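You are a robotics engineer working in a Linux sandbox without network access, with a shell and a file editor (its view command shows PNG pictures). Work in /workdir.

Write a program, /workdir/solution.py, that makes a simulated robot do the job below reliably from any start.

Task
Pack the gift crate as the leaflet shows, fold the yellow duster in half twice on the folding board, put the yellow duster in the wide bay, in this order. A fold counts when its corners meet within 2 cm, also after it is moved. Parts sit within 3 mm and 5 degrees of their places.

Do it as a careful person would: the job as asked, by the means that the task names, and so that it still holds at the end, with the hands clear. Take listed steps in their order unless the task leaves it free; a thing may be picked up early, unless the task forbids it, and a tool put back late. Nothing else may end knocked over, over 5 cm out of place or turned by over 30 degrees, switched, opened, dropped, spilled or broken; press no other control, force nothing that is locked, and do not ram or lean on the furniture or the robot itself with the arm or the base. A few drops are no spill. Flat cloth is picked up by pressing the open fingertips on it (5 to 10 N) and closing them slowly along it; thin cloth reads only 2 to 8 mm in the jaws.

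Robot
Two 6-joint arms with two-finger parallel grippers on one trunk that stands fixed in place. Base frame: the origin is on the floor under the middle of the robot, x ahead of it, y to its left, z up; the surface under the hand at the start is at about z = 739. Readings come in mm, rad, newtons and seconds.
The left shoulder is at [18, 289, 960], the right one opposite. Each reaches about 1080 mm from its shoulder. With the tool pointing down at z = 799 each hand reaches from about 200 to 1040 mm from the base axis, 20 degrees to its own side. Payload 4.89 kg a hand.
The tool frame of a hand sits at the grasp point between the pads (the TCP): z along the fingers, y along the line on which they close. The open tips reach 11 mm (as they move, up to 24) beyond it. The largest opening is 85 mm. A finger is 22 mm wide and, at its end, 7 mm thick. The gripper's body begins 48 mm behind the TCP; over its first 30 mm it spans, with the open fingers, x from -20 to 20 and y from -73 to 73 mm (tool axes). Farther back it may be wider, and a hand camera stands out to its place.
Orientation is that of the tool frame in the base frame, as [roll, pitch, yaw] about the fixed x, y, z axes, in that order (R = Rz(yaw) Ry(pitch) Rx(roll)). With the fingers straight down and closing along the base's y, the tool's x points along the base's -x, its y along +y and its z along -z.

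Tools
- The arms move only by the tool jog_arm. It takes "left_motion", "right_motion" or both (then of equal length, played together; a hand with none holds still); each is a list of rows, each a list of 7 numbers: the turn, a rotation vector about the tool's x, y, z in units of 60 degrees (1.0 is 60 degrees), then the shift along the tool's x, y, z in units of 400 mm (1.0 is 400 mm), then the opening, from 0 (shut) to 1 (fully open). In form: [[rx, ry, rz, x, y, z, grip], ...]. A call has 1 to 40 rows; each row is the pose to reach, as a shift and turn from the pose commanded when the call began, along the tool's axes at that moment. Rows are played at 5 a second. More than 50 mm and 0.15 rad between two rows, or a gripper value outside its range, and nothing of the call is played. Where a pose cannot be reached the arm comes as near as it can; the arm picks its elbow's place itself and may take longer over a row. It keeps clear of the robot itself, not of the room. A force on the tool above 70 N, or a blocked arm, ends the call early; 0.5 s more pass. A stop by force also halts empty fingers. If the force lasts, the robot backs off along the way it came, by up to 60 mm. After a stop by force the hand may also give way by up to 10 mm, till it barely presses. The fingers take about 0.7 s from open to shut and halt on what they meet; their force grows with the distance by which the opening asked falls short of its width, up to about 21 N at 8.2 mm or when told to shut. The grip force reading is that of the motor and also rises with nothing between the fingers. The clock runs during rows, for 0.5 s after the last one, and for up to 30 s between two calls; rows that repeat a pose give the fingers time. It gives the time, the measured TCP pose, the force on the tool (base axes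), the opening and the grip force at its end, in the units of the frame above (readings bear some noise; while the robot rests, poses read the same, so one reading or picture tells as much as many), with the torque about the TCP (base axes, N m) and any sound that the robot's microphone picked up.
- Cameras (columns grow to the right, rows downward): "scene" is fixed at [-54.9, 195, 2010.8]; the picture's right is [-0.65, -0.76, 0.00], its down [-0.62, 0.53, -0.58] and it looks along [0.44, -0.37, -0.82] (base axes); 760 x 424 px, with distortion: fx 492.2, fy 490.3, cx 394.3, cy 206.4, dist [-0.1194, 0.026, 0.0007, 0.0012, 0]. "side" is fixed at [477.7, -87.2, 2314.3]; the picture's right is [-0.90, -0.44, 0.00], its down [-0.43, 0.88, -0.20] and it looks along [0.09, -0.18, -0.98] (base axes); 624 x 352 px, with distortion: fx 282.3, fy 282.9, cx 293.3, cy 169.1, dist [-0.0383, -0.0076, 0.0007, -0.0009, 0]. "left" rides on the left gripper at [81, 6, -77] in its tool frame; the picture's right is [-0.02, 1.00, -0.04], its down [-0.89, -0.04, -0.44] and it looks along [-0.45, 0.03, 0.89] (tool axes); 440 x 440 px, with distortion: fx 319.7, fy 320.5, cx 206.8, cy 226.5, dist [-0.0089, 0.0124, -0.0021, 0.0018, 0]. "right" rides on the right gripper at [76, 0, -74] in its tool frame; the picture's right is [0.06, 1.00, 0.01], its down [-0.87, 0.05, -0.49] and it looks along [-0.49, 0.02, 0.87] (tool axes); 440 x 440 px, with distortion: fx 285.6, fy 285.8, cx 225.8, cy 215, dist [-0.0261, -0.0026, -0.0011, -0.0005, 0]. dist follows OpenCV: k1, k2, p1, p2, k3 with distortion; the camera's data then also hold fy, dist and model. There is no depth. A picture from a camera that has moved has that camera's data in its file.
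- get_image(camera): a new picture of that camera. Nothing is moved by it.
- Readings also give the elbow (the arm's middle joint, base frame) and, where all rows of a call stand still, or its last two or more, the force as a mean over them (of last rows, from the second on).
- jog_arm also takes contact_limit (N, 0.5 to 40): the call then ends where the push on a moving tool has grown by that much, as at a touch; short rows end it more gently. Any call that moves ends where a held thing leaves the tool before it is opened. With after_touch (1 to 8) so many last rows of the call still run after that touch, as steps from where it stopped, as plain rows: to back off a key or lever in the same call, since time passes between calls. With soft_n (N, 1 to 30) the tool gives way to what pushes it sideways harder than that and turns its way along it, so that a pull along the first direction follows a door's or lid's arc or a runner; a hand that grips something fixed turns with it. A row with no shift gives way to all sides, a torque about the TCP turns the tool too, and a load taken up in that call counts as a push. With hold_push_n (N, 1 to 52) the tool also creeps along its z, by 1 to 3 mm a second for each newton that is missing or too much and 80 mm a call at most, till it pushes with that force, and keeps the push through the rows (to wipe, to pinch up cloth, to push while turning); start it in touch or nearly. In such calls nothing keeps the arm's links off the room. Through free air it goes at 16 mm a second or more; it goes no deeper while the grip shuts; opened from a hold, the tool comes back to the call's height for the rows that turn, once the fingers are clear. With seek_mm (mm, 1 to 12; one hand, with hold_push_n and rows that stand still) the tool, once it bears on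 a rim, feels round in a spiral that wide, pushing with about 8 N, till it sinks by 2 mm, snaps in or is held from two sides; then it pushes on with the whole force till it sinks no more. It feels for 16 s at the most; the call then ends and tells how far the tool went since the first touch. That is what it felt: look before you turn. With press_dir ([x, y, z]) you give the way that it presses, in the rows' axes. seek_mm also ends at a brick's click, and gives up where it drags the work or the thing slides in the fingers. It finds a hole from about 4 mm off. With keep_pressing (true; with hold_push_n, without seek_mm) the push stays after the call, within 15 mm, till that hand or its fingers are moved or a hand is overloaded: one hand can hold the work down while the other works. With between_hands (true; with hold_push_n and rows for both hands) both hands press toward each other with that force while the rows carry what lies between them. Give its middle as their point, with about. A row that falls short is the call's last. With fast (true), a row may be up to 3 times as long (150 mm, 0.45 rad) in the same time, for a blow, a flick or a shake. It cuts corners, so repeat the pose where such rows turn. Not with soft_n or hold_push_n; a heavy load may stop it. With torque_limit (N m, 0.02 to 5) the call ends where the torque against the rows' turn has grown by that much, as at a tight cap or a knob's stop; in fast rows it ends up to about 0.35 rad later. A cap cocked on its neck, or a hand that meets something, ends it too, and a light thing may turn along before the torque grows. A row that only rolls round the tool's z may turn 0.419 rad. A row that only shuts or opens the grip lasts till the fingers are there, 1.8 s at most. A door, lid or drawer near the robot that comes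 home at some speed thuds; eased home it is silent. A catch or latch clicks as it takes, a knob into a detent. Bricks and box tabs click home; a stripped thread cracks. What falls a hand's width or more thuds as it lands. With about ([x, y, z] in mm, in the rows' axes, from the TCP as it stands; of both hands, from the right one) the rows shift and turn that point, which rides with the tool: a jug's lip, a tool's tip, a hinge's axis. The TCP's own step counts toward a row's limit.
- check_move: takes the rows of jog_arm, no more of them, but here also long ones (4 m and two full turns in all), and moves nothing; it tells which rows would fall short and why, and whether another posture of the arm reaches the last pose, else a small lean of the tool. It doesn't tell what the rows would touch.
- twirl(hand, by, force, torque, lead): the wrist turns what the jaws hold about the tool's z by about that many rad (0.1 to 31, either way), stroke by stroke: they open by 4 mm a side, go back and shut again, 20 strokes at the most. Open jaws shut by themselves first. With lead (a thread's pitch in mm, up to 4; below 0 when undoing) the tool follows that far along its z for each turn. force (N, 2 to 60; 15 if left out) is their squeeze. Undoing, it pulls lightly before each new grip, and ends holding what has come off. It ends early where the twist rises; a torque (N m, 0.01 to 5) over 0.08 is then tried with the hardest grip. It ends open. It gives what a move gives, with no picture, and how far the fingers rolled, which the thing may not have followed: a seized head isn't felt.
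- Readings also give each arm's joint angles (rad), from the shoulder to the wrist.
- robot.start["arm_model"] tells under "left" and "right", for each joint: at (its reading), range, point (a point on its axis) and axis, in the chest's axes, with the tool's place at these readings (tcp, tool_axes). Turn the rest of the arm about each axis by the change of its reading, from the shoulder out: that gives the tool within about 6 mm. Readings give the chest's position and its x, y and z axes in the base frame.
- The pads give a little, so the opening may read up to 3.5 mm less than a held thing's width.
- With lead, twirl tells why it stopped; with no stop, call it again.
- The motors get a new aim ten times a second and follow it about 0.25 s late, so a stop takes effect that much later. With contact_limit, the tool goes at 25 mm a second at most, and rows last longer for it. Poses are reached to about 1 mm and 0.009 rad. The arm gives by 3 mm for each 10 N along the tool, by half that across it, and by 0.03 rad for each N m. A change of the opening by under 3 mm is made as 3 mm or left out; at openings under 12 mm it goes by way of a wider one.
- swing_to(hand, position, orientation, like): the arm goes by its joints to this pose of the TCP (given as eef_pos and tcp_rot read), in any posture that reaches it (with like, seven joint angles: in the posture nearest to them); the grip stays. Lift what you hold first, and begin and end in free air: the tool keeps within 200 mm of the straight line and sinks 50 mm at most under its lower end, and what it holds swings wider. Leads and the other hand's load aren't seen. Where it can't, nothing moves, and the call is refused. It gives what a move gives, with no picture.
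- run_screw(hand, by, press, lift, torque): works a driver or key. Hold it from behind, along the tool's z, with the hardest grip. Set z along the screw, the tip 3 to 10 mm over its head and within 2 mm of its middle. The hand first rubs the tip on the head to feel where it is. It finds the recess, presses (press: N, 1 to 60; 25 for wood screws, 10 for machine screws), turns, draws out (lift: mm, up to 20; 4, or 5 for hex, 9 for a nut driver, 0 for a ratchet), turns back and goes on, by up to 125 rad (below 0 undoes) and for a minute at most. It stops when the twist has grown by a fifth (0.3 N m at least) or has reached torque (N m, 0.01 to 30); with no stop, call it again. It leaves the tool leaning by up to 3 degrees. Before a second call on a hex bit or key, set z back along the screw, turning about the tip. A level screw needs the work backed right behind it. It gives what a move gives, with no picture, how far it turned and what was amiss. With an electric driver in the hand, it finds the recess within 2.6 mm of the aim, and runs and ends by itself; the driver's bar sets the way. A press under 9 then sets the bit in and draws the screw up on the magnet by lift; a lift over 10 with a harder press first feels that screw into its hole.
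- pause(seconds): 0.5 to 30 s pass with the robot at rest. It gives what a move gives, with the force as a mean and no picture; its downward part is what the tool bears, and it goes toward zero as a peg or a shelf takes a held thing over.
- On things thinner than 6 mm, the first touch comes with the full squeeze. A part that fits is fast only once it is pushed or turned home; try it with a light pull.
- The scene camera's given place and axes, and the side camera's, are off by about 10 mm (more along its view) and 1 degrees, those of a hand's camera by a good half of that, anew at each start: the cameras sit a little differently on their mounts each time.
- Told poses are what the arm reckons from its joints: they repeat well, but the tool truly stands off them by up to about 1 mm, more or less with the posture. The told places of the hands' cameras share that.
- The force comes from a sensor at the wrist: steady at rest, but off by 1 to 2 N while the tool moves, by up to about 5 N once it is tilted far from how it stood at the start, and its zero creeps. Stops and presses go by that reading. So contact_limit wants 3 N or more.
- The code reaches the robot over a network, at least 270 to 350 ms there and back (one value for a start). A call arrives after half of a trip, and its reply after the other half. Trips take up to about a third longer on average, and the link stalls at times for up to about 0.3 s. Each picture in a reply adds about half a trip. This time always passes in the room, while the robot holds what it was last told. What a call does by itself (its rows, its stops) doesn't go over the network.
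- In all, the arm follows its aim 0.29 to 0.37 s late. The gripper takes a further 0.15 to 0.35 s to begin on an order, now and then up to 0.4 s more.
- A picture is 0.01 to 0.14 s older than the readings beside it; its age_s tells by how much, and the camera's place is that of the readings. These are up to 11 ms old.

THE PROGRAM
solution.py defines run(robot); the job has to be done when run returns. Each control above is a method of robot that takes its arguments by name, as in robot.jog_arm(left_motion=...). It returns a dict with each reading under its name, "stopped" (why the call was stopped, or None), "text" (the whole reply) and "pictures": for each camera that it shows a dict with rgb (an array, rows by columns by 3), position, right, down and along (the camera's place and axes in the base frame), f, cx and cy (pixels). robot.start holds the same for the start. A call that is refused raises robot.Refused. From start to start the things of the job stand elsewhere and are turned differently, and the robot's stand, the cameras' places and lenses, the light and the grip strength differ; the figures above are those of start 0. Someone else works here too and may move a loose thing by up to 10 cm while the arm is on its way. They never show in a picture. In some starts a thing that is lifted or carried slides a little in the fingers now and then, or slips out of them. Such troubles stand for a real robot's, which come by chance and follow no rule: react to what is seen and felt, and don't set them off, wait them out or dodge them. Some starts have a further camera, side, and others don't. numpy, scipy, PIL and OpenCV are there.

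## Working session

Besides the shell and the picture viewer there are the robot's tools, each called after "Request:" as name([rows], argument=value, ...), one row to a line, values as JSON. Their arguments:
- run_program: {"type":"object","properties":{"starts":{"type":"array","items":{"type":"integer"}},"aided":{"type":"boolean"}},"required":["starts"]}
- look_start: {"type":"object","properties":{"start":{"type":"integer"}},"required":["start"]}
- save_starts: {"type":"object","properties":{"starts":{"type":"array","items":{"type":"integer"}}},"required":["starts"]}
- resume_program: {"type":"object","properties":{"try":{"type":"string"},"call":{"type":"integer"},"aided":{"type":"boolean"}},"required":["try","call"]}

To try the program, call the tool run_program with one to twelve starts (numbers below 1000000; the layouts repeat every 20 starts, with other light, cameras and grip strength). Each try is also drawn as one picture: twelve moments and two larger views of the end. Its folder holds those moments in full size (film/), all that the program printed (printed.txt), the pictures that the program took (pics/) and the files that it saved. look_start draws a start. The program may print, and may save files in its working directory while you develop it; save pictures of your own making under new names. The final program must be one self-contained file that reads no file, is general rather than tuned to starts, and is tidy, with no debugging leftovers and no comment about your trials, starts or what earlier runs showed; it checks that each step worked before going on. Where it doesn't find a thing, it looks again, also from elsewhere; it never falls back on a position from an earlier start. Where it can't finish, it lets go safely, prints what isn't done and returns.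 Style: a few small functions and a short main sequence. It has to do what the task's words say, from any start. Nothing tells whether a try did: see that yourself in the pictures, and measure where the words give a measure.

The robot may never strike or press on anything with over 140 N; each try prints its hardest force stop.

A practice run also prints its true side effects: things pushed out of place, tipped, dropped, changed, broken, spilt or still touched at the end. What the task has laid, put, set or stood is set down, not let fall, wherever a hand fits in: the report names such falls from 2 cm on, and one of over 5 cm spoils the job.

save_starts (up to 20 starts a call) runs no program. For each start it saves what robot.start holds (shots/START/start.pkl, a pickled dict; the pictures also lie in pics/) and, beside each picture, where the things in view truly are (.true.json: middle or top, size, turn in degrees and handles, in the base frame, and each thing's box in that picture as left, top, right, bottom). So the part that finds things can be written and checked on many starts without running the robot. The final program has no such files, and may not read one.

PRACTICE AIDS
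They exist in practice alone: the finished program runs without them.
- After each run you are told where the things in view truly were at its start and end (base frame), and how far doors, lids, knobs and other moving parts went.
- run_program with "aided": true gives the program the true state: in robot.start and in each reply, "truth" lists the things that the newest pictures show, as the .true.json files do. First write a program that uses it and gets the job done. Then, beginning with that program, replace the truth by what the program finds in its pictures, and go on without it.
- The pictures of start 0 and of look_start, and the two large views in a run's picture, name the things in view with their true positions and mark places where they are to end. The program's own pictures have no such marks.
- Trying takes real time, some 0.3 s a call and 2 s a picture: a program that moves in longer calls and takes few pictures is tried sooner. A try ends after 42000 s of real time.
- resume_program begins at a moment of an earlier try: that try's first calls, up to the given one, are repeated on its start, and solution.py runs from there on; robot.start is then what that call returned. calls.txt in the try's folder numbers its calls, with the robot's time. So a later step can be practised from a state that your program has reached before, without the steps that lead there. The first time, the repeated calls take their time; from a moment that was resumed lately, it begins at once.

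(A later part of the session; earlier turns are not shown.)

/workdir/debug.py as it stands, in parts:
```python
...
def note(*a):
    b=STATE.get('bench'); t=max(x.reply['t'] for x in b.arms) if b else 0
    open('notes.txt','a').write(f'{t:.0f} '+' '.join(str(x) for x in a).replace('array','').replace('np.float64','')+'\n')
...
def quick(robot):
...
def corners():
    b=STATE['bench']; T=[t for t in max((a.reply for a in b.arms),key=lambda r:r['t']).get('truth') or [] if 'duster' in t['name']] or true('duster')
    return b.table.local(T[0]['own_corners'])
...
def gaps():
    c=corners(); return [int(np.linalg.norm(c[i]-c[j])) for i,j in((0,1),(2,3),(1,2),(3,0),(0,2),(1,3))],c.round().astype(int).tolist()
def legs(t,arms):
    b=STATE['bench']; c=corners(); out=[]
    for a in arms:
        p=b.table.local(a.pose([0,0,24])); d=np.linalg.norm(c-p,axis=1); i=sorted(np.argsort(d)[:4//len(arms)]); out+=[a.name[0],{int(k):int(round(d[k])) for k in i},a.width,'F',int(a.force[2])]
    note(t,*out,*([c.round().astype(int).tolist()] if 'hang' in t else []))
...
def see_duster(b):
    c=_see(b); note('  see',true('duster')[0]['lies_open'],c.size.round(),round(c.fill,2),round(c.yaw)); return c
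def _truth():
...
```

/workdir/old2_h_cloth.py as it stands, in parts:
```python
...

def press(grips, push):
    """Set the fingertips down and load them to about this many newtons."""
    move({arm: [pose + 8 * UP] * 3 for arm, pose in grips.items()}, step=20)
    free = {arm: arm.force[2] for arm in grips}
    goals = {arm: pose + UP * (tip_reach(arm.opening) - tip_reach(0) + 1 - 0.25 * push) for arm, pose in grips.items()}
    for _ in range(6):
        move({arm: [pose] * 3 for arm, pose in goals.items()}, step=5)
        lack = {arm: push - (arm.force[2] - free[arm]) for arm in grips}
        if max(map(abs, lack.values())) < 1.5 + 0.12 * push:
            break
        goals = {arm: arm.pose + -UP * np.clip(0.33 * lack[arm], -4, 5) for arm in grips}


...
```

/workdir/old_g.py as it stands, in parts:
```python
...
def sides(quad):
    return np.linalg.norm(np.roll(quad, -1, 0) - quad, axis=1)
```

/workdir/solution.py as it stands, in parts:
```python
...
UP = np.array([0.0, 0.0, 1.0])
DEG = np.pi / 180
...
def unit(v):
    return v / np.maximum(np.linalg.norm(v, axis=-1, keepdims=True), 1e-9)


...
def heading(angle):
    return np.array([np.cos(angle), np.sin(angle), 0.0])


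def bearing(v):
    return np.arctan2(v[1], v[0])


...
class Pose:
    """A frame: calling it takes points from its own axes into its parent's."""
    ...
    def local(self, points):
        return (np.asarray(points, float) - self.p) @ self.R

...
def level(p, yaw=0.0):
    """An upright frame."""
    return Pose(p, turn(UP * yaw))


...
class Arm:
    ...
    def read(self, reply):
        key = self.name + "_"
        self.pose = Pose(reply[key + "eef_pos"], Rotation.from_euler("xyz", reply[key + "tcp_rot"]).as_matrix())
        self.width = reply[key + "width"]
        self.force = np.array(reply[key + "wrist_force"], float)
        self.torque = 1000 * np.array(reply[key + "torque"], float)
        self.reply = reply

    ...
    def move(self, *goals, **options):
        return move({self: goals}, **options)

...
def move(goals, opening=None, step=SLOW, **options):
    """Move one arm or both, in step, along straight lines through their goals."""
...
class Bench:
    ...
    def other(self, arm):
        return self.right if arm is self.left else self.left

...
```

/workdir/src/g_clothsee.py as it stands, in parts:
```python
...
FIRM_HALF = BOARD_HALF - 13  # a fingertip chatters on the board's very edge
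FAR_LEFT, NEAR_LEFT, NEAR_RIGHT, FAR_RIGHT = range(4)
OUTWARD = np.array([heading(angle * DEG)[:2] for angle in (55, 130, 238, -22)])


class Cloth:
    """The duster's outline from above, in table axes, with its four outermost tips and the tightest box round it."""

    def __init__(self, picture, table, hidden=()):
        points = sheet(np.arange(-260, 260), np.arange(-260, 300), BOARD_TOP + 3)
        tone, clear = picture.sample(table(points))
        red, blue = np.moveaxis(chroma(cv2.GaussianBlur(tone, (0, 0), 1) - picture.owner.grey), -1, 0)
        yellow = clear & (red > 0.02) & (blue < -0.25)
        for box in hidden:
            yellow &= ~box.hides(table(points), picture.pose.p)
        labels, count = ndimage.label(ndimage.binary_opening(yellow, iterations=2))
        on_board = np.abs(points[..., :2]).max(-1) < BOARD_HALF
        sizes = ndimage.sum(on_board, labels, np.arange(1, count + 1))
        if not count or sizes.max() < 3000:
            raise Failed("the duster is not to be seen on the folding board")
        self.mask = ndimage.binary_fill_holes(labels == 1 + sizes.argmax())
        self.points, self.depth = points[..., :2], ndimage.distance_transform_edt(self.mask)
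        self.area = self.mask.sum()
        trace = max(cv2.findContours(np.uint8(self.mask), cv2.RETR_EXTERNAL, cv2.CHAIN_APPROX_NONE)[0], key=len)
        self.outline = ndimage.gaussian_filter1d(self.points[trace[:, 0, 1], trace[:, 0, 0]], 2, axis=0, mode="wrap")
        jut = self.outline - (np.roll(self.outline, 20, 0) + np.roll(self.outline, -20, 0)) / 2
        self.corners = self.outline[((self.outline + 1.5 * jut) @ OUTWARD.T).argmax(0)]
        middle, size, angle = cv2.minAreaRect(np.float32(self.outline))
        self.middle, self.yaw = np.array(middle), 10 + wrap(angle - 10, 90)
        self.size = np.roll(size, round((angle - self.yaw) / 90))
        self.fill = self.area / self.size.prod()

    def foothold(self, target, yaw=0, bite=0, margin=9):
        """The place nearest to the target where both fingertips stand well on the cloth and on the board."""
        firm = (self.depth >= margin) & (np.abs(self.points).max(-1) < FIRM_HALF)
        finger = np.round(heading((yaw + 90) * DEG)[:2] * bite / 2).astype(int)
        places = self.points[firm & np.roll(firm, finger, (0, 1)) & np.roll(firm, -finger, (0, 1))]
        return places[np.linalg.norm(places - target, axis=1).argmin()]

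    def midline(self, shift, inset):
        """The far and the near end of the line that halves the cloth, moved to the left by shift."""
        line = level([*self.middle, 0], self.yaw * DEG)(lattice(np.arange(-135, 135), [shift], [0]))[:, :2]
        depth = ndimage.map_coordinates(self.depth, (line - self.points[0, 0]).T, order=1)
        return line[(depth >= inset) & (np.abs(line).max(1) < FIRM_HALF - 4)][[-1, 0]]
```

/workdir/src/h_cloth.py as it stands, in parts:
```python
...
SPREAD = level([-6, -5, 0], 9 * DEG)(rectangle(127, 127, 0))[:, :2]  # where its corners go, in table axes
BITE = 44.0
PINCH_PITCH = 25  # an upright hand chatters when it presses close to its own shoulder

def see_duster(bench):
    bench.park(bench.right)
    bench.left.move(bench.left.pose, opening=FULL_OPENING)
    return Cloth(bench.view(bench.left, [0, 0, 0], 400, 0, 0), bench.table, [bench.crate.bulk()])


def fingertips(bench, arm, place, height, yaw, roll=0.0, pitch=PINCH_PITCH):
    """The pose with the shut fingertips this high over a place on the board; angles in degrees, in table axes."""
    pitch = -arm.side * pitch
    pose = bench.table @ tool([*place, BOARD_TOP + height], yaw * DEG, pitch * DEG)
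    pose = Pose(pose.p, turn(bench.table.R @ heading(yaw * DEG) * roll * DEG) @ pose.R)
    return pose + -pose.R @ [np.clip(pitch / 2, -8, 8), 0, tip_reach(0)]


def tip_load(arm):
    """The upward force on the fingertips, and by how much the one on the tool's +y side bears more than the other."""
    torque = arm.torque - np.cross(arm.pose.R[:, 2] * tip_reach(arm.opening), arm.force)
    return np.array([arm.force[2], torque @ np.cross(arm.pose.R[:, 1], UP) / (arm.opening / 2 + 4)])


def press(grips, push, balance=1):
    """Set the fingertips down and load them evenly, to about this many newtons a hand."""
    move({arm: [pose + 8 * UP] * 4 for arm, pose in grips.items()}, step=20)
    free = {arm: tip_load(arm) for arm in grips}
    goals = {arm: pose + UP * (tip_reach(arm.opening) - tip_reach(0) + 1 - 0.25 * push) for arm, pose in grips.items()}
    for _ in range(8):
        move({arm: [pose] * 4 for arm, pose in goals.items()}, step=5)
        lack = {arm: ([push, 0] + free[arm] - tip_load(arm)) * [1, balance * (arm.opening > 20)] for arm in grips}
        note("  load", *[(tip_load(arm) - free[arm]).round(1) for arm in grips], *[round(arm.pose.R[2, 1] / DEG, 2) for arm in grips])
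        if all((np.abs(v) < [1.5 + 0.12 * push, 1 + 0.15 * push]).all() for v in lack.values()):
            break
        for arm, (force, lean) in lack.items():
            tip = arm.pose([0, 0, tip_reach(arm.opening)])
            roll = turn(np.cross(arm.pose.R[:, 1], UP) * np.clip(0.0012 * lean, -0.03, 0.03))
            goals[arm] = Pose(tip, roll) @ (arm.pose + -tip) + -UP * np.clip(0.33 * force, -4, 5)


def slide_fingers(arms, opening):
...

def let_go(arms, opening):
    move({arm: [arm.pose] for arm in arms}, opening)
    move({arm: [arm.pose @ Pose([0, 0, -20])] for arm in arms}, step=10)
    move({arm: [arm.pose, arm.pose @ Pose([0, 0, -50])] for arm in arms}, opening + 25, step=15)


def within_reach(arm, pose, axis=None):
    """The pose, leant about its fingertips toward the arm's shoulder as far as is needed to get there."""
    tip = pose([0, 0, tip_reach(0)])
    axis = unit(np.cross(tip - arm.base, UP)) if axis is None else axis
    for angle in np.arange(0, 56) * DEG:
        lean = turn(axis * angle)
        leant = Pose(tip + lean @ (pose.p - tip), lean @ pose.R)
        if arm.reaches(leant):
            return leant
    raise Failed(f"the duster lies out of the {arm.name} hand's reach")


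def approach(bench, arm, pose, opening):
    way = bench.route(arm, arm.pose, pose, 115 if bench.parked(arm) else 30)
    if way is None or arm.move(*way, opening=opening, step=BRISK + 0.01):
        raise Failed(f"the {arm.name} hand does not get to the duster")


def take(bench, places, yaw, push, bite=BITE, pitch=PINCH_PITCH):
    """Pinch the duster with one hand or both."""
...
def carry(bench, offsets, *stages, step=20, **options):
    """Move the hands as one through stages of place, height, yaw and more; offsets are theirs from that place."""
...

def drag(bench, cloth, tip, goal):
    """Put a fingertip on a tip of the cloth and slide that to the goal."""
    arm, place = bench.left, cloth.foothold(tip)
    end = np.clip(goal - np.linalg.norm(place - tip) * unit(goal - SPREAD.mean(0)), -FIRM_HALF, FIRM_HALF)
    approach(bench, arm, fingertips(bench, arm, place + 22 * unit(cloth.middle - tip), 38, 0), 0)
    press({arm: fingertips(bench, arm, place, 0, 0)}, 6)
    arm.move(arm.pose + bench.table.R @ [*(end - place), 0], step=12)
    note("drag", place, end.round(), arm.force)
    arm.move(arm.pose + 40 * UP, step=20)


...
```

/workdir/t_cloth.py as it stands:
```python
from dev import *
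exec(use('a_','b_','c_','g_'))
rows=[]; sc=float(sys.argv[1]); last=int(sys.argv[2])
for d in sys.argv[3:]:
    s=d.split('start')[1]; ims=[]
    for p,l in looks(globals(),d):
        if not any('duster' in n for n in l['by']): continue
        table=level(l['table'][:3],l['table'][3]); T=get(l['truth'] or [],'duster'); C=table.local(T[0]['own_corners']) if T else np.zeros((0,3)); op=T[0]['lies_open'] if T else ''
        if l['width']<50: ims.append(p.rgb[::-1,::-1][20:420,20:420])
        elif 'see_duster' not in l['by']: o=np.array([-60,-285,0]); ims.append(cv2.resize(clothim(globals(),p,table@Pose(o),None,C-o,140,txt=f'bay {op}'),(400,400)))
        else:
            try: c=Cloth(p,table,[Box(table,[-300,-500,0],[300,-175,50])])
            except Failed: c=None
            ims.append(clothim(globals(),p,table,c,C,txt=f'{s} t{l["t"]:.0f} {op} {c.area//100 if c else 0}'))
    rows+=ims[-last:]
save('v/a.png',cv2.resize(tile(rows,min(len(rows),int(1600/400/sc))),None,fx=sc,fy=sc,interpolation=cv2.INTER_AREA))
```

```bash
cd /workdir && python3 - <<'E'
p='src/g_clothsee.py'; s=open(p).read()
s=s.replace("OUTWARD = np.array([heading(angle * DEG)[:2] for angle in (55, 130, 238, -22)])\n",'''

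def toward(degrees):
    return heading(degrees * DEG)[:2]
''')
s=s.replace("with its four outermost tips and the tightest box round it","with the tightest box round it and its corners")
a=s.index("        jut = "); b=s.index("        middle, size")
s=s[:a]+s[b:]
s=s.replace('''        self.fill = self.area / self.size.prod()
''','''        self.fill = self.area / self.size.prod()
        self.corners = np.array([self.tip(self.yaw + angle) for angle in (45, 135, 225, 315)])
        self.sides = np.linalg.norm(self.corners - np.roll(self.corners, -1, 0), axis=1)

    def tip(self, direction):
        """The point that juts out most that way."""
        jut = self.outline - (np.roll(self.outline, 20, 0) + np.roll(self.outline, -20, 0)) / 2
        return self.outline[((self.outline + 1.5 * jut) @ toward(direction)).argmax()]
''')
s=s.replace("heading((yaw + 90) * DEG)[:2]","toward(yaw + 90)")
a=s.index("    def midline")
s=s[:a]+'''    def midline(self, direction):
        """The ends of the line that halves the cloth and runs about that way."""
        middles = (self.corners + np.roll(self.corners, -1, 0)) / 2
        first = (unit(middles - np.roll(middles, 2, 0)) @ toward(direction)).argmax()
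        return middles[first], middles[first - 2]
'''
open(p,'w').write(s)

p='src/h_cloth.py'; s=open(p).read()
s=s.replace("np.clip(0.0012 * lean, -0.03, 0.03)","np.clip(-0.022 * lean / push, -0.03, 0.03)")
s=s.replace("def press(grips, push, balance=1):","def press(grips, push):").replace("balance * (arm.opening > 20)","arm.opening > 20")
s=s.replace("""        note("  load", *[(tip_load(arm) - free[arm]).round(1) for arm in grips], *[round(arm.pose.R[2, 1] / DEG, 2) for arm in grips])
""","")
s=s.replace("""-UP * np.clip(0.33 * force, -4, 5)
""","""-UP * np.clip(0.33 * force, -4, 5)
    note("  load", _, *[(tip_load(arm) - free[arm]).round() for arm in grips])
""")
s=s.replace("BITE = 44.0\n","OUTWARD = (55, 130, 238, -22)  # which way they point while it lies in a heap\nBITE = 44.0\n")
a=s.index("def let_go"); b=s.index("def within_reach")
s=s[:a]+'''def back_off(goals, opening=None, step=12):
    """A move away from the cloth, which goes on when the cloth drops off the fingers."""
    for _ in range(3):
        if not move(goals, opening, step):
            return


def let_go(arms, opening):
    back_off({arm: [arm.pose] for arm in arms}, opening)
    back_off({arm: [arm.pose @ Pose([0, 0, -12])] for arm in arms}, step=6)
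    back_off({arm: [arm.pose] for arm in arms}, opening + 20)
    back_off({arm: [arm.pose @ Pose([0, 0, -60])] for arm in arms})


'''+s[b:]
a=s.index("def drag(")
s=s[:a]+'''def slide(bench, stages, opening, push, run_up=(0, 0)):
    """Press the left fingertips on the cloth and slide it through stages of place and yaw."""
    arm = bench.left
    farthest = max(np.linalg.norm(place - bench.table.local(arm.base)[:2]) for place, _ in stages)
    pitch = np.interp(farthest, [680, 870], [33, 0])
    start, *way = (fingertips(bench, arm, place, 0, yaw, 0, pitch) for place, yaw in stages)
    approach(bench, arm, start + bench.table.R @ [*run_up, 38], opening)
    press({arm: start}, push)
    sunk = arm.pose.p - start.p
    for pose in way:
        back_off({arm: [pose + sunk]})
        note("  slid", arm.force.round(), *gaps()[1:] * (opening > 0))
    back_off({arm: [arm.pose + 40 * UP]}, step=20)
    return see_duster(bench)


def pull_corners(bench, cloth):
    for which in (FAR_LEFT, FAR_RIGHT, NEAR_LEFT, NEAR_RIGHT):
        tip, goal = cloth.tip(OUTWARD[which]), SPREAD[which]
        if np.linalg.norm(tip - goal) > 12:
            place = cloth.foothold(tip, margin=11)
            end = np.clip(goal - np.linalg.norm(place - tip) * unit(goal), -FIRM_HALF, FIRM_HALF)
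            cloth = slide(bench, [(place, 0), (end, 0)], 0, 6, run_up=22 * unit(cloth.middle - tip))
    return cloth


def swivel(bench, cloth, angle, goal):
    """Turn the cloth on the board by so many degrees and bring its middle to the goal."""
    return slide(bench, [(cloth.middle, -angle / 2), ([0, 25], -angle / 3), ([0, 25], angle / 3), (goal, angle / 2)], 60, 12)


def dangle(bench, cloth):
    """Slide the near side out over the table's edge, where what is tucked under falls open, and back."""
    x, y = cloth.corners[[NEAR_LEFT, NEAR_RIGHT]].mean(0) + [115, 0]
    return slide(bench, [([x, y], 0), ([-FIRM_HALF, y], 0), ([-FIRM_HALF, y], 0), ([10, 5], 0)], 60, 14)


def is_flat(cloth):
    return cloth.sides.min() > 0.94 * cloth.sides.max() > 220 and cloth.fill > 0.9


def spread(bench):
    cloth = pull_corners(bench, see_duster(bench))
    if cloth.fill < 0.84 or cloth.size.min() < 215:
        cloth = pull_corners(bench, cloth)
    for _ in range(3):
        cloth = dangle(bench, swivel(bench, cloth, -90 - cloth.yaw, [0, 5]))
        if is_flat(cloth):
            break
    return cloth


def lay_down(bench, hands, start, way, yaw, roll):
    """Lower the hanging cloth while moving on, so that its two halves trail and settle on each other."""
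    path = ((0, 140), (0, 140), (5, 116), (50, 86), (100, 44), (135, 11))
    carry(bench, hands, *((start + along * toward(way), height, yaw, roll, 0) for along, height in path[:2]))
    legs("hang", hands)
    carry(bench, hands, *((start + along * toward(way), height, yaw, roll, 0) for along, height in path[2:]), step=12)
    note("laid", *gaps())


def first_fold(bench, cloth, push, roll):
    far, near = swivel(bench, cloth, 28 - cloth.yaw, [0, 12]).midline(28)
    middle, half, yaw = (far + near) / 2, np.linalg.norm(far - near) / 2 - 17, bearing(far - near) / DEG
    note("before", *gaps(), (corners()[:, :2].mean(0) - middle).round())
    if take(bench, {arm: middle + arm.side * half * toward(yaw) for arm in bench.arms[::-1]}, yaw, push):
        hands = {arm: [arm.side * half, 0] for arm in bench.arms}
        carry(bench, hands, (middle, 140, yaw))
        lay_down(bench, hands, [55, -15], 155, 65, -roll)
    let_go(bench.arms, 24)


def second_fold(bench, cloth, push, bite, roll):
    far, near = cloth.midline(-25)
    middle, yaw, hands = (far + near) / 2, bearing(far - near) / DEG, {bench.left: [0, 0]}
    if take(bench, {bench.left: middle + 8 * toward(yaw)}, yaw, push, bite, 33):
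        carry(bench, hands, (middle, 140, yaw))
        lay_down(bench, hands, [20, -60], 90, 0, -roll)
    let_go(hands, 28)
'''
open(p,'w').write(s)
s=open('debug.py').read()
s=s.replace("round(c.fill,2),round(c.yaw))","round(c.fill,2),round(c.yaw),c.sides.round().astype(int))")
open('debug.py','w').write(s)
E
cat > ex10.py <<'E'

@guarded
def run(robot):
    b=quick(robot); L,R=b.arms; s=STATE['s']
    c=spread(b); note('FLAT',*gaps())
    first_fold(b,c,18,22); c=see_duster(b); note('FOLD1',*gaps())
    second_fold(b,c,28,56,25); c=see_duster(b); note('FOLD2',*gaps())
E
cat src/*.py debug.py ex10.py > solution.py; python3 - <<'E'
import numpy as np
exec(open('/workdir/solution.py').read())
class B: table=level([0,0,0])
class A: side=1
print(fingertips(B,A,[0,0],0,65,-22,0).R[:,2], fingertips(B,A,[0,0],0,0,-22,0).R[:,2], fingertips(B,A,[0,0],0,0,0,25).R[:,2])
E
```

```text
[ 0.34 -0.16 -0.93] [ 0.   -0.37 -0.93] [-0.42  0.   -0.91]
```

Request:
run_program(starts=[1,2,7,8,10,13], aided=true)

```text
start 1: the program ran to its end; ended at 366 s after 178 calls; force stops 0; side effects: none; picture: runs/035_start1/film.png
truly, at the start (base frame, mm): long pale divider middle [660.0, -335.0, 758.0], turned 84.0 degrees; short dark divider middle [696.0, -339.0, 758.0], turned -96.0 degrees; long pale divider middle [802.0, -350.0, 758.0], turned -96.0 degrees; short dark divider middle [732.0, -340.0, 758.0], turned -96.0 degrees; name board middle [765.0, -360.0, 758.0], turned 85.0 degrees; feed bottle middle [448.0, -367.0, 778.0], turned 140.0 degrees; twine spool middle [586.0, -232.0, 765.0], turned 16.0 degrees; oil bottle middle [496.0, -266.0, 778.0], turned -174.0 degrees; seedling pot middle [570.0, -386.0, 765.0], turned 165.0 degrees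; wax jar middle [691.0, -457.0, 764.0], turned -82.0 degrees; seedling pot middle [563.0, -304.0, 765.0], turned -123.0 degrees; yellow duster middle [664.0, 200.0, 754.0], its own corners [[719.0, 267.0, 738.0], [750.0, 199.0, 753.0], [563.0, 125.0, 738.0], [652.0, 275.0, 750.0]], 32% lying open; folding board top [681.0, 175.0, 737.0], turned -96.0 degrees; wide bay top [586.0, -89.0, 738.0], turned -96.0 degrees; gift crate middle [646.0, -96.0, 757.0], turned -96.0 degrees
truly, at the end (base frame, mm): long pale divider middle [660.0, -335.0, 758.0], turned 84.0 degrees; short dark divider middle [696.0, -339.0, 758.0], turned -96.0 degrees; long pale divider middle [802.0, -350.0, 758.0], turned -96.0 degrees; short dark divider middle [732.0, -340.0, 758.0], turned -96.0 degrees; name board middle [765.0, -360.0, 758.0], turned 85.0 degrees; feed bottle middle [448.0, -367.0, 778.0], turned 140.0 degrees; twine spool middle [586.0, -232.0, 765.0], turned 16.0 degrees; oil bottle middle [496.0, -266.0, 778.0], turned -174.0 degrees; seedling pot middle [570.0, -386.0, 765.0], turned 165.0 degrees; wax jar middle [691.0, -457.0, 764.0], turned -82.0 degrees; seedling pot middle [563.0, -304.0, 765.0], turned -123.0 degrees; yellow duster middle [716.0, 208.0, 751.0], its own corners [[779.0, 173.0, 738.0], [778.0, 161.0, 742.0], [767.0, 165.0, 740.0], [774.0, 171.0, 738.0]], 24% lying open; folding board top [681.0, 175.0, 737.0], turned -96.0 degrees; wide bay top [586.0, -91.0, 738.0], turned -96.0 degrees; gift crate middle [646.0, -97.0, 757.0], turned -96.0 degrees

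start 2: the program ran to its end; ended at 266 s after 133 calls; force stops 0; side effects: none; picture: runs/035_start2/film.png
truly, at the start (base frame, mm): long pale divider middle [713.0, 52.0, 764.0], turned -77.0 degrees; short dark divider middle [648.0, 41.0, 764.0], turned -76.0 degrees; long pale divider middle [746.0, 60.0, 764.0], turned -77.0 degrees; short dark divider middle [683.0, 36.0, 764.0], turned -77.0 degrees; name board middle [614.0, 38.0, 764.0], turned -74.0 degrees; feed bottle middle [501.0, 56.0, 783.0], turned -84.0 degrees; twine spool middle [497.0, -128.0, 771.0], turned -44.0 degrees; oil bottle middle [430.0, 38.0, 783.0], turned 61.0 degrees; seedling pot middle [576.0, -70.0, 771.0], turned -84.0 degrees; wax jar middle [527.0, -1.0, 770.0], turned 102.0 degrees; seedling pot middle [448.0, -63.0, 771.0], turned -60.0 degrees; yellow duster middle [439.0, 507.0, 761.0], its own corners [[501.0, 590.0, 759.0], [524.0, 527.0, 752.0], [342.0, 417.0, 746.0], [409.0, 580.0, 754.0]], 34% lying open; folding board top [462.0, 516.0, 745.0], turned -77.0 degrees; wide bay top [468.0, 241.0, 746.0], turned -83.0 degrees; gift crate middle [524.0, 248.0, 763.0], turned -83.0 degrees; wooden pot middle [888.0, -220.0, 1208.0], turned -74.0 degrees
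truly, at the end (base frame, mm): long pale divider middle [713.0, 52.0, 764.0], turned -77.0 degrees; short dark divider middle [648.0, 41.0, 764.0], turned -76.0 degrees; long pale divider middle [746.0, 60.0, 764.0], turned -77.0 degrees; short dark divider middle [683.0, 36.0, 764.0], turned -77.0 degrees; name board middle [614.0, 38.0, 764.0], turned -74.0 degrees; feed bottle middle [501.0, 56.0, 783.0], turned -84.0 degrees; twine spool middle [497.0, -128.0, 771.0], turned -44.0 degrees; oil bottle middle [430.0, 38.0, 783.0], turned 61.0 degrees; seedling pot middle [576.0, -70.0, 771.0], turned -84.0 degrees; wax jar middle [527.0, -1.0, 770.0], turned 102.0 degrees; seedling pot middle [448.0, -63.0, 771.0], turned -60.0 degrees; yellow duster middle [460.0, 535.0, 750.0], its own corners [[607.0, 455.0, 746.0], [360.0, 417.0, 746.0], [342.0, 669.0, 748.0], [588.0, 588.0, 746.0]], 75% lying open; folding board top [462.0, 516.0, 745.0], turned -77.0 degrees; wide bay top [468.0, 241.0, 746.0], turned -83.0 degrees; gift crate middle [524.0, 248.0, 763.0], turned -83.0 degrees; leaflet middle [842.0, 306.0, 881.0], turned -84.0 degrees

start 7: the program ran to its end; ended at 259 s after 127 calls; force stops 0; side effects: none; picture: runs/035_start7/film.png
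truly, at the start (base frame, mm): long pale divider middle [770.0, -377.0, 766.0], turned 78.0 degrees; short dark divider middle [665.0, -366.0, 766.0], turned -102.0 degrees; long pale divider middle [699.0, -373.0, 766.0], turned 78.0 degrees; short dark divider middle [733.0, -380.0, 766.0], turned -102.0 degrees; name board middle [630.0, -359.0, 766.0], turned -102.0 degrees; feed bottle middle [655.0, -491.0, 786.0], turned 158.0 degrees; twine spool middle [542.0, -248.0, 774.0], turned -96.0 degrees; oil bottle middle [476.0, -232.0, 786.0], turned -6.0 degrees; seedling pot middle [534.0, -441.0, 774.0], turned -53.0 degrees; wax jar middle [463.0, -428.0, 773.0], turned -40.0 degrees; seedling pot middle [523.0, -338.0, 774.0], turned 73.0 degrees; yellow duster middle [725.0, 117.0, 763.0], its own corners [[823.0, 183.0, 763.0], [829.0, 118.0, 747.0], [613.0, 49.0, 747.0], [670.0, 205.0, 747.0]], 37% lying open; folding board top [702.0, 147.0, 746.0], turned -102.0 degrees; wide bay top [575.0, -99.0, 747.0], turned -103.0 degrees; gift crate middle [633.0, -112.0, 765.0], turned -103.0 degrees; wooden pot middle [774.0, -700.0, 1211.0], turned -100.0 degrees
truly, at the end (base frame, mm): long pale divider middle [770.0, -377.0, 766.0], turned 78.0 degrees; short dark divider middle [665.0, -366.0, 766.0], turned -102.0 degrees; long pale divider middle [699.0, -373.0, 766.0], turned 78.0 degrees; short dark divider middle [733.0, -380.0, 766.0], turned -102.0 degrees; name board middle [630.0, -359.0, 766.0], turned -102.0 degrees; feed bottle middle [655.0, -491.0, 786.0], turned 158.0 degrees; twine spool middle [542.0, -248.0, 774.0], turned -96.0 degrees; oil bottle middle [476.0, -232.0, 786.0], turned -6.0 degrees; seedling pot middle [534.0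, -441.0, 774.0], turned -53.0 degrees; wax jar middle [463.0, -428.0, 773.0], turned -40.0 degrees; seedling pot middle [523.0, -338.0, 774.0], turned 73.0 degrees; yellow duster middle [697.0, 169.0, 753.0], its own corners [[548.0, 111.0, 747.0], [584.0, 272.0, 760.0], [835.0, 281.0, 747.0], [793.0, 22.0, 748.0]], 81% lying open; folding board top [702.0, 147.0, 746.0], turned -102.0 degrees; wide bay top [575.0, -102.0, 747.0], turned -102.0 degrees; gift crate middle [633.0, -114.0, 765.0], turned -102.0 degrees; leaflet middle [968.0, -198.0, 870.0], turned -112.0 degrees

start 8: the program ran to its end; ended at 356 s after 161 calls; force stops 0; side effects: none; picture: runs/035_start8/film.png
truly, at the start (base frame, mm): long pale divider middle [783.0, 16.0, 769.0], turned -76.0 degrees; short dark divider middle [711.0, -3.0, 769.0], turned -76.0 degrees; long pale divider middle [820.0, 25.0, 769.0], turned -76.0 degrees; short dark divider middle [747.0, 6.0, 769.0], turned -76.0 degrees; name board middle [674.0, -12.0, 769.0], turned -76.0 degrees; feed bottle middle [479.0, 30.0, 790.0], turned -63.0 degrees; twine spool middle [576.0, -156.0, 777.0], turned -134.0 degrees; oil bottle middle [480.0, -63.0, 790.0], turned 17.0 degrees; seedling pot middle [633.0, -113.0, 777.0], turned -63.0 degrees; wax jar middle [512.0, -151.0, 776.0], turned -174.0 degrees; seedling pot middle [601.0, -30.0, 777.0], turned -157.0 degrees; yellow duster middle [514.0, 462.0, 762.0], its own corners [[547.0, 541.0, 748.0], [606.0, 484.0, 751.0], [427.0, 394.0, 748.0], [480.0, 523.0, 751.0]], 34% lying open; folding board top [520.0, 475.0, 747.0], turned -76.0 degrees; wide bay top [526.0, 195.0, 748.0], turned -82.0 degrees; gift crate middle [589.0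, 204.0, 768.0], turned -82.0 degrees
truly, at the end (base frame, mm): long pale divider middle [783.0, 16.0, 769.0], turned -76.0 degrees; short dark divider middle [711.0, -3.0, 769.0], turned -76.0 degrees; long pale divider middle [820.0, 25.0, 769.0], turned -76.0 degrees; short dark divider middle [747.0, 6.0, 769.0], turned -76.0 degrees; name board middle [674.0, -12.0, 769.0], turned -76.0 degrees; feed bottle middle [479.0, 30.0, 790.0], turned -63.0 degrees; twine spool middle [576.0, -156.0, 777.0], turned -134.0 degrees; oil bottle middle [480.0, -63.0, 790.0], turned 17.0 degrees; seedling pot middle [633.0, -113.0, 777.0], turned -63.0 degrees; wax jar middle [512.0, -151.0, 776.0], turned -174.0 degrees; seedling pot middle [601.0, -30.0, 777.0], turned -157.0 degrees; yellow duster middle [541.0, 508.0, 760.0], its own corners [[647.0, 544.0, 748.0], [611.0, 450.0, 748.0], [601.0, 486.0, 748.0], [545.0, 580.0, 748.0]], 30% lying open; folding board top [520.0, 475.0, 747.0], turned -76.0 degrees; wide bay top [528.0, 186.0, 748.0], turned -80.0 degrees; gift crate middle [591.0, 197.0, 768.0], turned -80.0 degrees

start 10: the program ran to its end; ended at 338 s after 161 calls; force stops 0; side effects: none; picture: runs/035_start10/film.png
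truly, at the start (base frame, mm): long pale divider middle [532.0, -216.0, 764.0], turned 81.0 degrees; short dark divider middle [568.0, -222.0, 764.0], turned -99.0 degrees; long pale divider middle [677.0, -239.0, 764.0], turned -99.0 degrees; short dark divider middle [604.0, -227.0, 764.0], turned -99.0 degrees; name board middle [643.0, -220.0, 764.0], turned 79.0 degrees; feed bottle middle [402.0, -130.0, 785.0], turned -2.0 degrees; twine spool middle [503.0, -115.0, 772.0], turned 140.0 degrees; oil bottle middle [508.0, -338.0, 785.0], turned -96.0 degrees; seedling pot middle [574.0, -341.0, 771.0], turned 100.0 degrees; wax jar middle [459.0, -165.0, 771.0], turned 77.0 degrees; seedling pot middle [367.0, -243.0, 771.0], turned 83.0 degrees; yellow duster middle [582.0, 302.0, 760.0], its own corners [[636.0, 367.0, 743.0], [676.0, 305.0, 747.0], [487.0, 250.0, 743.0], [546.0, 374.0, 743.0]], 30% lying open; wide bay top [458.0, 22.0, 743.0], turned -97.0 degrees; wooden pot middle [695.0, -550.0, 1207.0], turned -97.0 degrees; gift crate middle [520.0, 14.0, 763.0], turned -97.0 degrees; leaflet middle [822.0, -36.0, 862.0], turned -98.0 degrees
truly, at the end (base frame, mm): long pale divider middle [532.0, -216.0, 764.0], turned 81.0 degrees; short dark divider middle [568.0, -222.0, 764.0], turned -99.0 degrees; long pale divider middle [677.0, -239.0, 764.0], turned -99.0 degrees; short dark divider middle [604.0, -227.0, 764.0], turned -99.0 degrees; name board middle [643.0, -220.0, 764.0], turned 79.0 degrees; feed bottle middle [402.0, -130.0, 785.0], turned -2.0 degrees; twine spool middle [503.0, -115.0, 772.0], turned 140.0 degrees; oil bottle middle [508.0, -338.0, 785.0], turned -96.0 degrees; seedling pot middle [574.0, -341.0, 771.0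], turned 100.0 degrees; wax jar middle [459.0, -165.0, 771.0], turned 77.0 degrees; seedling pot middle [367.0, -243.0, 771.0], turned 83.0 degrees; yellow duster middle [617.0, 311.0, 754.0], its own corners [[699.0, 277.0, 743.0], [659.0, 235.0, 743.0], [669.0, 276.0, 749.0], [687.0, 282.0, 743.0]], 28% lying open; folding board top [582.0, 292.0, 742.0], turned -99.0 degrees; wide bay top [458.0, 22.0, 743.0], turned -97.0 degrees; wooden pot middle [695.0, -550.0, 1207.0], turned -97.0 degrees; gift crate middle [520.0, 14.0, 763.0], turned -97.0 degrees

start 13: the program ran to its end; ended at 335 s after 167 calls; force stops 0; side effects: none; picture: runs/035_start13/film.png
truly, at the start (base frame, mm): long pale divider middle [829.0, 63.0, 772.0], turned -77.0 degrees; short dark divider middle [761.0, 48.0, 772.0], turned -77.0 degrees; long pale divider middle [727.0, 40.0, 772.0], turned 103.0 degrees; short dark divider middle [795.0, 56.0, 772.0], turned -77.0 degrees; name board middle [863.0, 71.0, 772.0], turned 103.0 degrees; feed bottle middle [584.0, -3.0, 792.0], turned 75.0 degrees; twine spool middle [658.0, -40.0, 780.0], turned 153.0 degrees; oil bottle middle [597.0, -100.0, 792.0], turned 27.0 degrees; seedling pot middle [533.0, -33.0, 779.0], turned -76.0 degrees; wax jar middle [559.0, 80.0, 779.0], turned -110.0 degrees; seedling pot middle [660.0, 96.0, 779.0], turned 20.0 degrees; yellow duster middle [571.0, 527.0, 769.0], its own corners [[622.0, 634.0, 770.0], [665.0, 566.0, 757.0], [501.0, 420.0, 753.0], [473.0, 575.0, 753.0]], 37% lying open; wide bay top [562.0, 227.0, 753.0], turned -79.0 degrees; gift crate middle [621.0, 238.0, 771.0], turned -79.0 degrees
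truly, at the end (base frame, mm): long pale divider middle [829.0, 63.0, 772.0], turned -77.0 degrees; short dark divider middle [761.0, 48.0, 772.0], turned -77.0 degrees; long pale divider middle [727.0, 40.0, 772.0], turned 103.0 degrees; short dark divider middle [795.0, 56.0, 772.0], turned -77.0 degrees; name board middle [863.0, 71.0, 772.0], turned 103.0 degrees; feed bottle middle [584.0, -3.0, 792.0], turned 75.0 degrees; twine spool middle [658.0, -40.0, 780.0], turned 153.0 degrees; oil bottle middle [597.0, -100.0, 792.0], turned 27.0 degrees; seedling pot middle [533.0, -33.0, 779.0], turned -76.0 degrees; wax jar middle [559.0, 80.0, 779.0], turned -110.0 degrees; seedling pot middle [660.0, 96.0, 779.0], turned 20.0 degrees; yellow duster middle [594.0, 561.0, 762.0], its own corners [[596.0, 489.0, 753.0], [575.0, 521.0, 753.0], [577.0, 500.0, 765.0], [706.0, 557.0, 753.0]], 33% lying open; folding board top [583.0, 531.0, 752.0], turned -77.0 degrees; wide bay top [562.0, 227.0, 753.0], turned -79.0 degrees; gift crate middle [621.0, 238.0, 771.0], turned -79.0 degrees
```

```bash
cd /workdir && for d in runs/035*; do echo $d; grep -v "load\|slid\|see" $d/notes.txt | cut -c1-190; done; python3 t_cloth.py 0.5 8 runs/035*
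```

```text
runs/035_start1
256 FLAT [240, 251, 259, 239, 347, 352] [[-208, 29, -6], [-80, 233, 1], [134, 86, 11], [-17, -114, 6]]
277 before [231, 250, 257, 216, 328, 345] [[-98, -102, 6], [-137, 126, 6], [120, 144, 10], [119, -106, 6]] [3. 2.]
294 pressed r {0: 112, 1: 122} 45.5 F 15 l {2: 130, 3: 126} 45.3 F 17
302 shut r {0: 107, 1: 113} 2.1 F 17 l {2: 117, 3: 113} 2.1 F 16
303 !! right None [ 0.3  -0.6  -9.04] pinch take
303 !! left None [-1.3  -0.6  -8.34] pinch take
303 take 18 [(-106, 9, 2.1), (102, 18, 2.1)]
305 !! left the arm fell short [  1.56   0.56 -92.95] carry first_fold
305 !! right the arm fell short [  -0.11    0.16 -107.65] carry first_fold
305 >> right hand out of reach, approached as far as the arm can: row 2 (row 2: the arm would meet the other arm; short by 14.0 mm and 0.0 rad)
305 >> left joints allow a turn about the tool's z of: [2.967, -2.967]
305 >> right joints allow a turn about the tool's z of: [2.094, -3.84]
308 hang l {2: 93, 3: 97} 2.1 F -1 r {0: 87, 1: 116} 2.1 F 0 [[1, -120, 58], [-21, -112, 32], [86, 125, 65], [164, 30, 91]]
313 laid [8, 74, 255, 249, 259, 243] [[-36, -100, 7], [-28, -97, 6], [19, 154, 6], [85, 119, 7]]
328 FOLD1 [10, 82, 260, 248, 269, 240] [[-23, -92, 6], [-25, -82, 6], [-6, 177, 6], [68, 140, 6]]
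335 !! left None [1.27 0.02 9.66] press pinch
335 pressed l {0: 134, 1: 125, 2: 141, 3: 147} 58.4 F 28
344 shut l {0: 106, 1: 104, 2: 119, 3: 130} 8.5 F 26
346 !! left None [ -2.6    0.3  -10.24] pinch take
346 take 28 [(-35, 39, 2.3)]
350 hang l {0: 96, 1: 103, 2: 135, 3: 131} 2.3 F -1 [[88, -57, 77], [76, -42, 60], [69, -21, 25], [103, -16, 53]]
355 laid [10, 10, 11, 6, 15, 10] [[98, 8, 7], [96, -2, 9], [84, 1, 9], [92, 8, 6]]
366 FOLD2 [12, 9, 11, 5, 14, 11] [[98, 8, 6], [98, -4, 10], [87, -1, 8], [93, 6, 6]]
runs/035_start10
230 FLAT [227, 256, 253, 225, 333, 345] [[-52, -106, 6], [-160, 94, 13], [68, 205, 1], [161, -33, 6]]
250 before [229, 245, 249, 237, 330, 347] [[-61, -128, 6], [-167, 75, 13], [59, 180, 1], [161, -42, 6]] [ 3. -1.]
267 pressed r {0: 116, 1: 117} 45.1 F 17 l {2: 121, 3: 133} 44.5 F 16
276 shut r {0: 115, 1: 100} 2.6 F 17 l {2: 107, 3: 115} 6.4 F 18
278 !! right None [ 0.1  -1.7  -9.74] pinch take
278 !! left None [-1.7  -1.4  -7.44] pinch take
278 take 18 [(-103, -21, 1.9), (93, 66, 1.9)]
283 hang l {2: 96, 3: 113} 1.9 F 1 r {0: 105, 1: 94} 1.9 F 0 [[6, -116, 41], [4, -133, 54], [107, 100, 51], [111, 101, 34]]
288 laid [37, 43, 247, 237, 237, 254] [[-15, -104, 10], [-52, -101, 6], [49, 125, 6], [90, 109, 6]]
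303 FOLD1 [37, 45, 245, 235, 233, 253] [[-15, -99, 8], [-52, -97, 6], [50, 125, 6], [93, 111, 6]]
311 !! left None [0.67 0.11 9.36] press pinch
311 pressed l {0: 130, 1: 132, 2: 119, 3: 140} 57.9 F 28
315 shut l {0: 104, 1: 112, 2: 103, 3: 108} 7.0 F 26
316 !! left None [ -2.7    0.5  -10.34] pinch take
316 take 28 [(-17, 28, 3.2)]
322 hang l {0: 110, 1: 137, 2: 106, 3: 116} 2.9 F 0 [[99, -36, 71], [81, -58, 22], [85, -42, 62], [96, -6, 76]]
326 laid [58, 20, 41, 6, 27, 54] [[112, 10, 6], [84, -41, 6], [87, 0, 11], [105, 9, 6]]
338 FOLD2 [58, 19, 42, 13, 30, 54] [[118, 3, 6], [85, -44, 6], [88, -2, 12], [105, 7, 6]]
runs/035_start13
225 FLAT [242, 258, 176, 259, 335, 323] [[-223, -18, 1], [-43, 144, 6], [106, 48, 6], [-19, -178, 5]]
248 before [257, 231, 208, 222, 329, 321] [[-143, -71, 6], [-38, 165, 6], [151, 78, 6], [70, -138, 6]] [-1. -1.]
261 !! right None [0.69 0.3  7.28] press pinch
273 pressed r {0: 119, 3: 110} 45.5 F 18 l {1: 111, 2: 102} 44.4 F 16
275 !! right stopped in row 2 (right hand): the held thing left the tool; the commanded pose is now the measured one [ 0.92  1.67 -0.49] pinch take
275 !! left stopped in row 2 (right hand): the held thing left the tool; the commanded pose is now the measured one [ 1.1   0.89 -0.53] pinch take
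275 shut r {0: 121, 3: 105} 29.7 F 2 l {1: 102, 2: 105} 26.4 F 5
277 take 18 [(-28, -88, 0.0), (50, 106, 0.0)]
292 FOLD1 [260, 250, 204, 222, 336, 328] [[-145, -63, 6], [-31, 171, 6], [156, 88, 6], [62, -144, 6]]
300 !! left None [ 0.93 -0.41  9.06] press pinch
304 pressed l {0: 175, 1: 164, 2: 161, 3: 166} 58.1 F 27
312 shut l {0: 160, 1: 159, 2: 155, 3: 151} 7.9 F 25
314 !! left None [ -2.3    1.6  -10.04] pinch take
314 take 28 [(19, 11, 2.0)]
319 hang l {0: 142, 1: 151, 2: 135, 3: 121} 2.0 F -1 [[15, -34, 6], [-11, -11, 6], [25, -44, 12], [105, -79, 61]]
323 laid [38, 140, 25, 127, 24, 135] [[4, -43, 6], [-10, -8, 6], [-12, -30, 19], [125, -3, 6]]
334 FOLD2 [38, 141, 24, 129, 25, 135] [[3, -44, 6], [-10, -8, 6], [-13, -29, 18], [126, -2, 6]]
runs/035_start2
243 FLAT [250, 260, 230, 190, 339, 320] [[70, -187, 1], [-165, -100, 6], [-83, 116, 12], [144, -12, 6]]
265 before [249, 259, 252, 134, 340, 285] [[128, -92, 6], [-122, -74, 6], [-83, 176, 8], [139, 42, 6]] [ 2. -0.]
265 CRASH [('run', 1515), ('first_fold', 1412), ('take', 1330), ('within_reach', 1318)] Failed("the duster lies out of the right hand's reach")
runs/035_start7
223 FLAT [240, 254, 247, 247, 363, 336] [[-211, 36, -1], [-77, 235, 7], [142, 119, 6], [0, -92, 6]]
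252 before [165, 262, 251, 260, 333, 326] [[-143, -67, 6], [-141, 98, 19], [102, 159, 6], [115, -103, 7]] [1. 1.]
259 !! left the arm fell short [-12.14   0.62  60.05] move approach
259 >> left hand out of reach, approached as far as the arm can: row 4 (row 4: the arm would meet the other arm; short by 62.0 mm and 0.035 rad)
259 >> left joints allow a turn about the tool's z of: [2.967, -2.967]
259 CRASH [('run', 1515), ('first_fold', 1412), ('take', 1332), ('approach', 1324)] Failed('the left hand does not get to the duster')
runs/035_start8
245 FLAT [237, 260, 255, 232, 351, 345] [[-48, -114, 6], [-181, 83, 2], [28, 229, 1], [154, 1, 7]]
267 before [213, 255, 251, 228, 320, 347] [[-45, -121, 6], [-164, 55, 6], [51, 185, 1], [169, -41, 8]] [3. 3.]
284 pressed r {0: 103, 1: 113} 45.2 F 15 l {2: 130, 3: 130} 45.6 F 19
293 shut r {0: 103, 1: 100} 4.4 F 14 l {2: 119, 3: 112} 5.2 F 17
295 !! right None [ 0.9  -0.8  -9.24] pinch take
295 !! left None [-2.1   0.1  -7.24] pinch take
295 take 18 [(-95, -32, 2.0), (96, 66, 2.0)]
300 hang l {2: 102, 3: 112} 2.0 F 0 r {0: 107, 1: 98} 2.0 F 0 [[11, -126, 40], [-13, -129, 52], [112, 97, 45], [113, 95, 35]]
305 !! left stopped in row 17 (left hand): the arm was blocked (arm near the other arm); the commanded pose is now the measured one [25.79 -5.49 25.53] carry lay_down
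305 !! right stopped in row 17 (left hand): the arm was blocked (arm near the other arm); the commanded pose is now the measured one [27.06 -4.04 26.53] carry lay_down
305 laid [57, 40, 255, 251, 253, 263] [[4, -129, 6], [-50, -110, 7], [69, 116, 6], [107, 101, 6]]
320 FOLD1 [58, 43, 253, 247, 250, 260] [[6, -126, 6], [-50, -108, 6], [69, 116, 6], [109, 99, 6]]
329 !! left None [1.2  0.26 8.86] press pinch
329 pressed l {0: 143, 1: 134, 2: 122, 3: 137} 58.4 F 28
332 shut l {0: 120, 1: 121, 2: 101, 3: 111} 7.6 F 26
334 !! left None [-2.5  -1.3  -9.64] pinch take
334 take 28 [(4, 13, 3.2)]
339 hang l {0: 97, 1: 137, 2: 104, 3: 112} 2.8 F 0 [[82, -13, 87], [87, -82, 27], [80, -42, 62], [73, 14, 79]]
344 laid [100, 103, 35, 86, 71, 138] [[125, 50, 6], [82, -40, 6], [79, -4, 6], [50, 95, 6]]
355 FOLD2 [100, 109, 37, 108, 74, 145] [[140, 36, 6], [82, -46, 6], [81, -9, 6], [50, 96, 6]]
```

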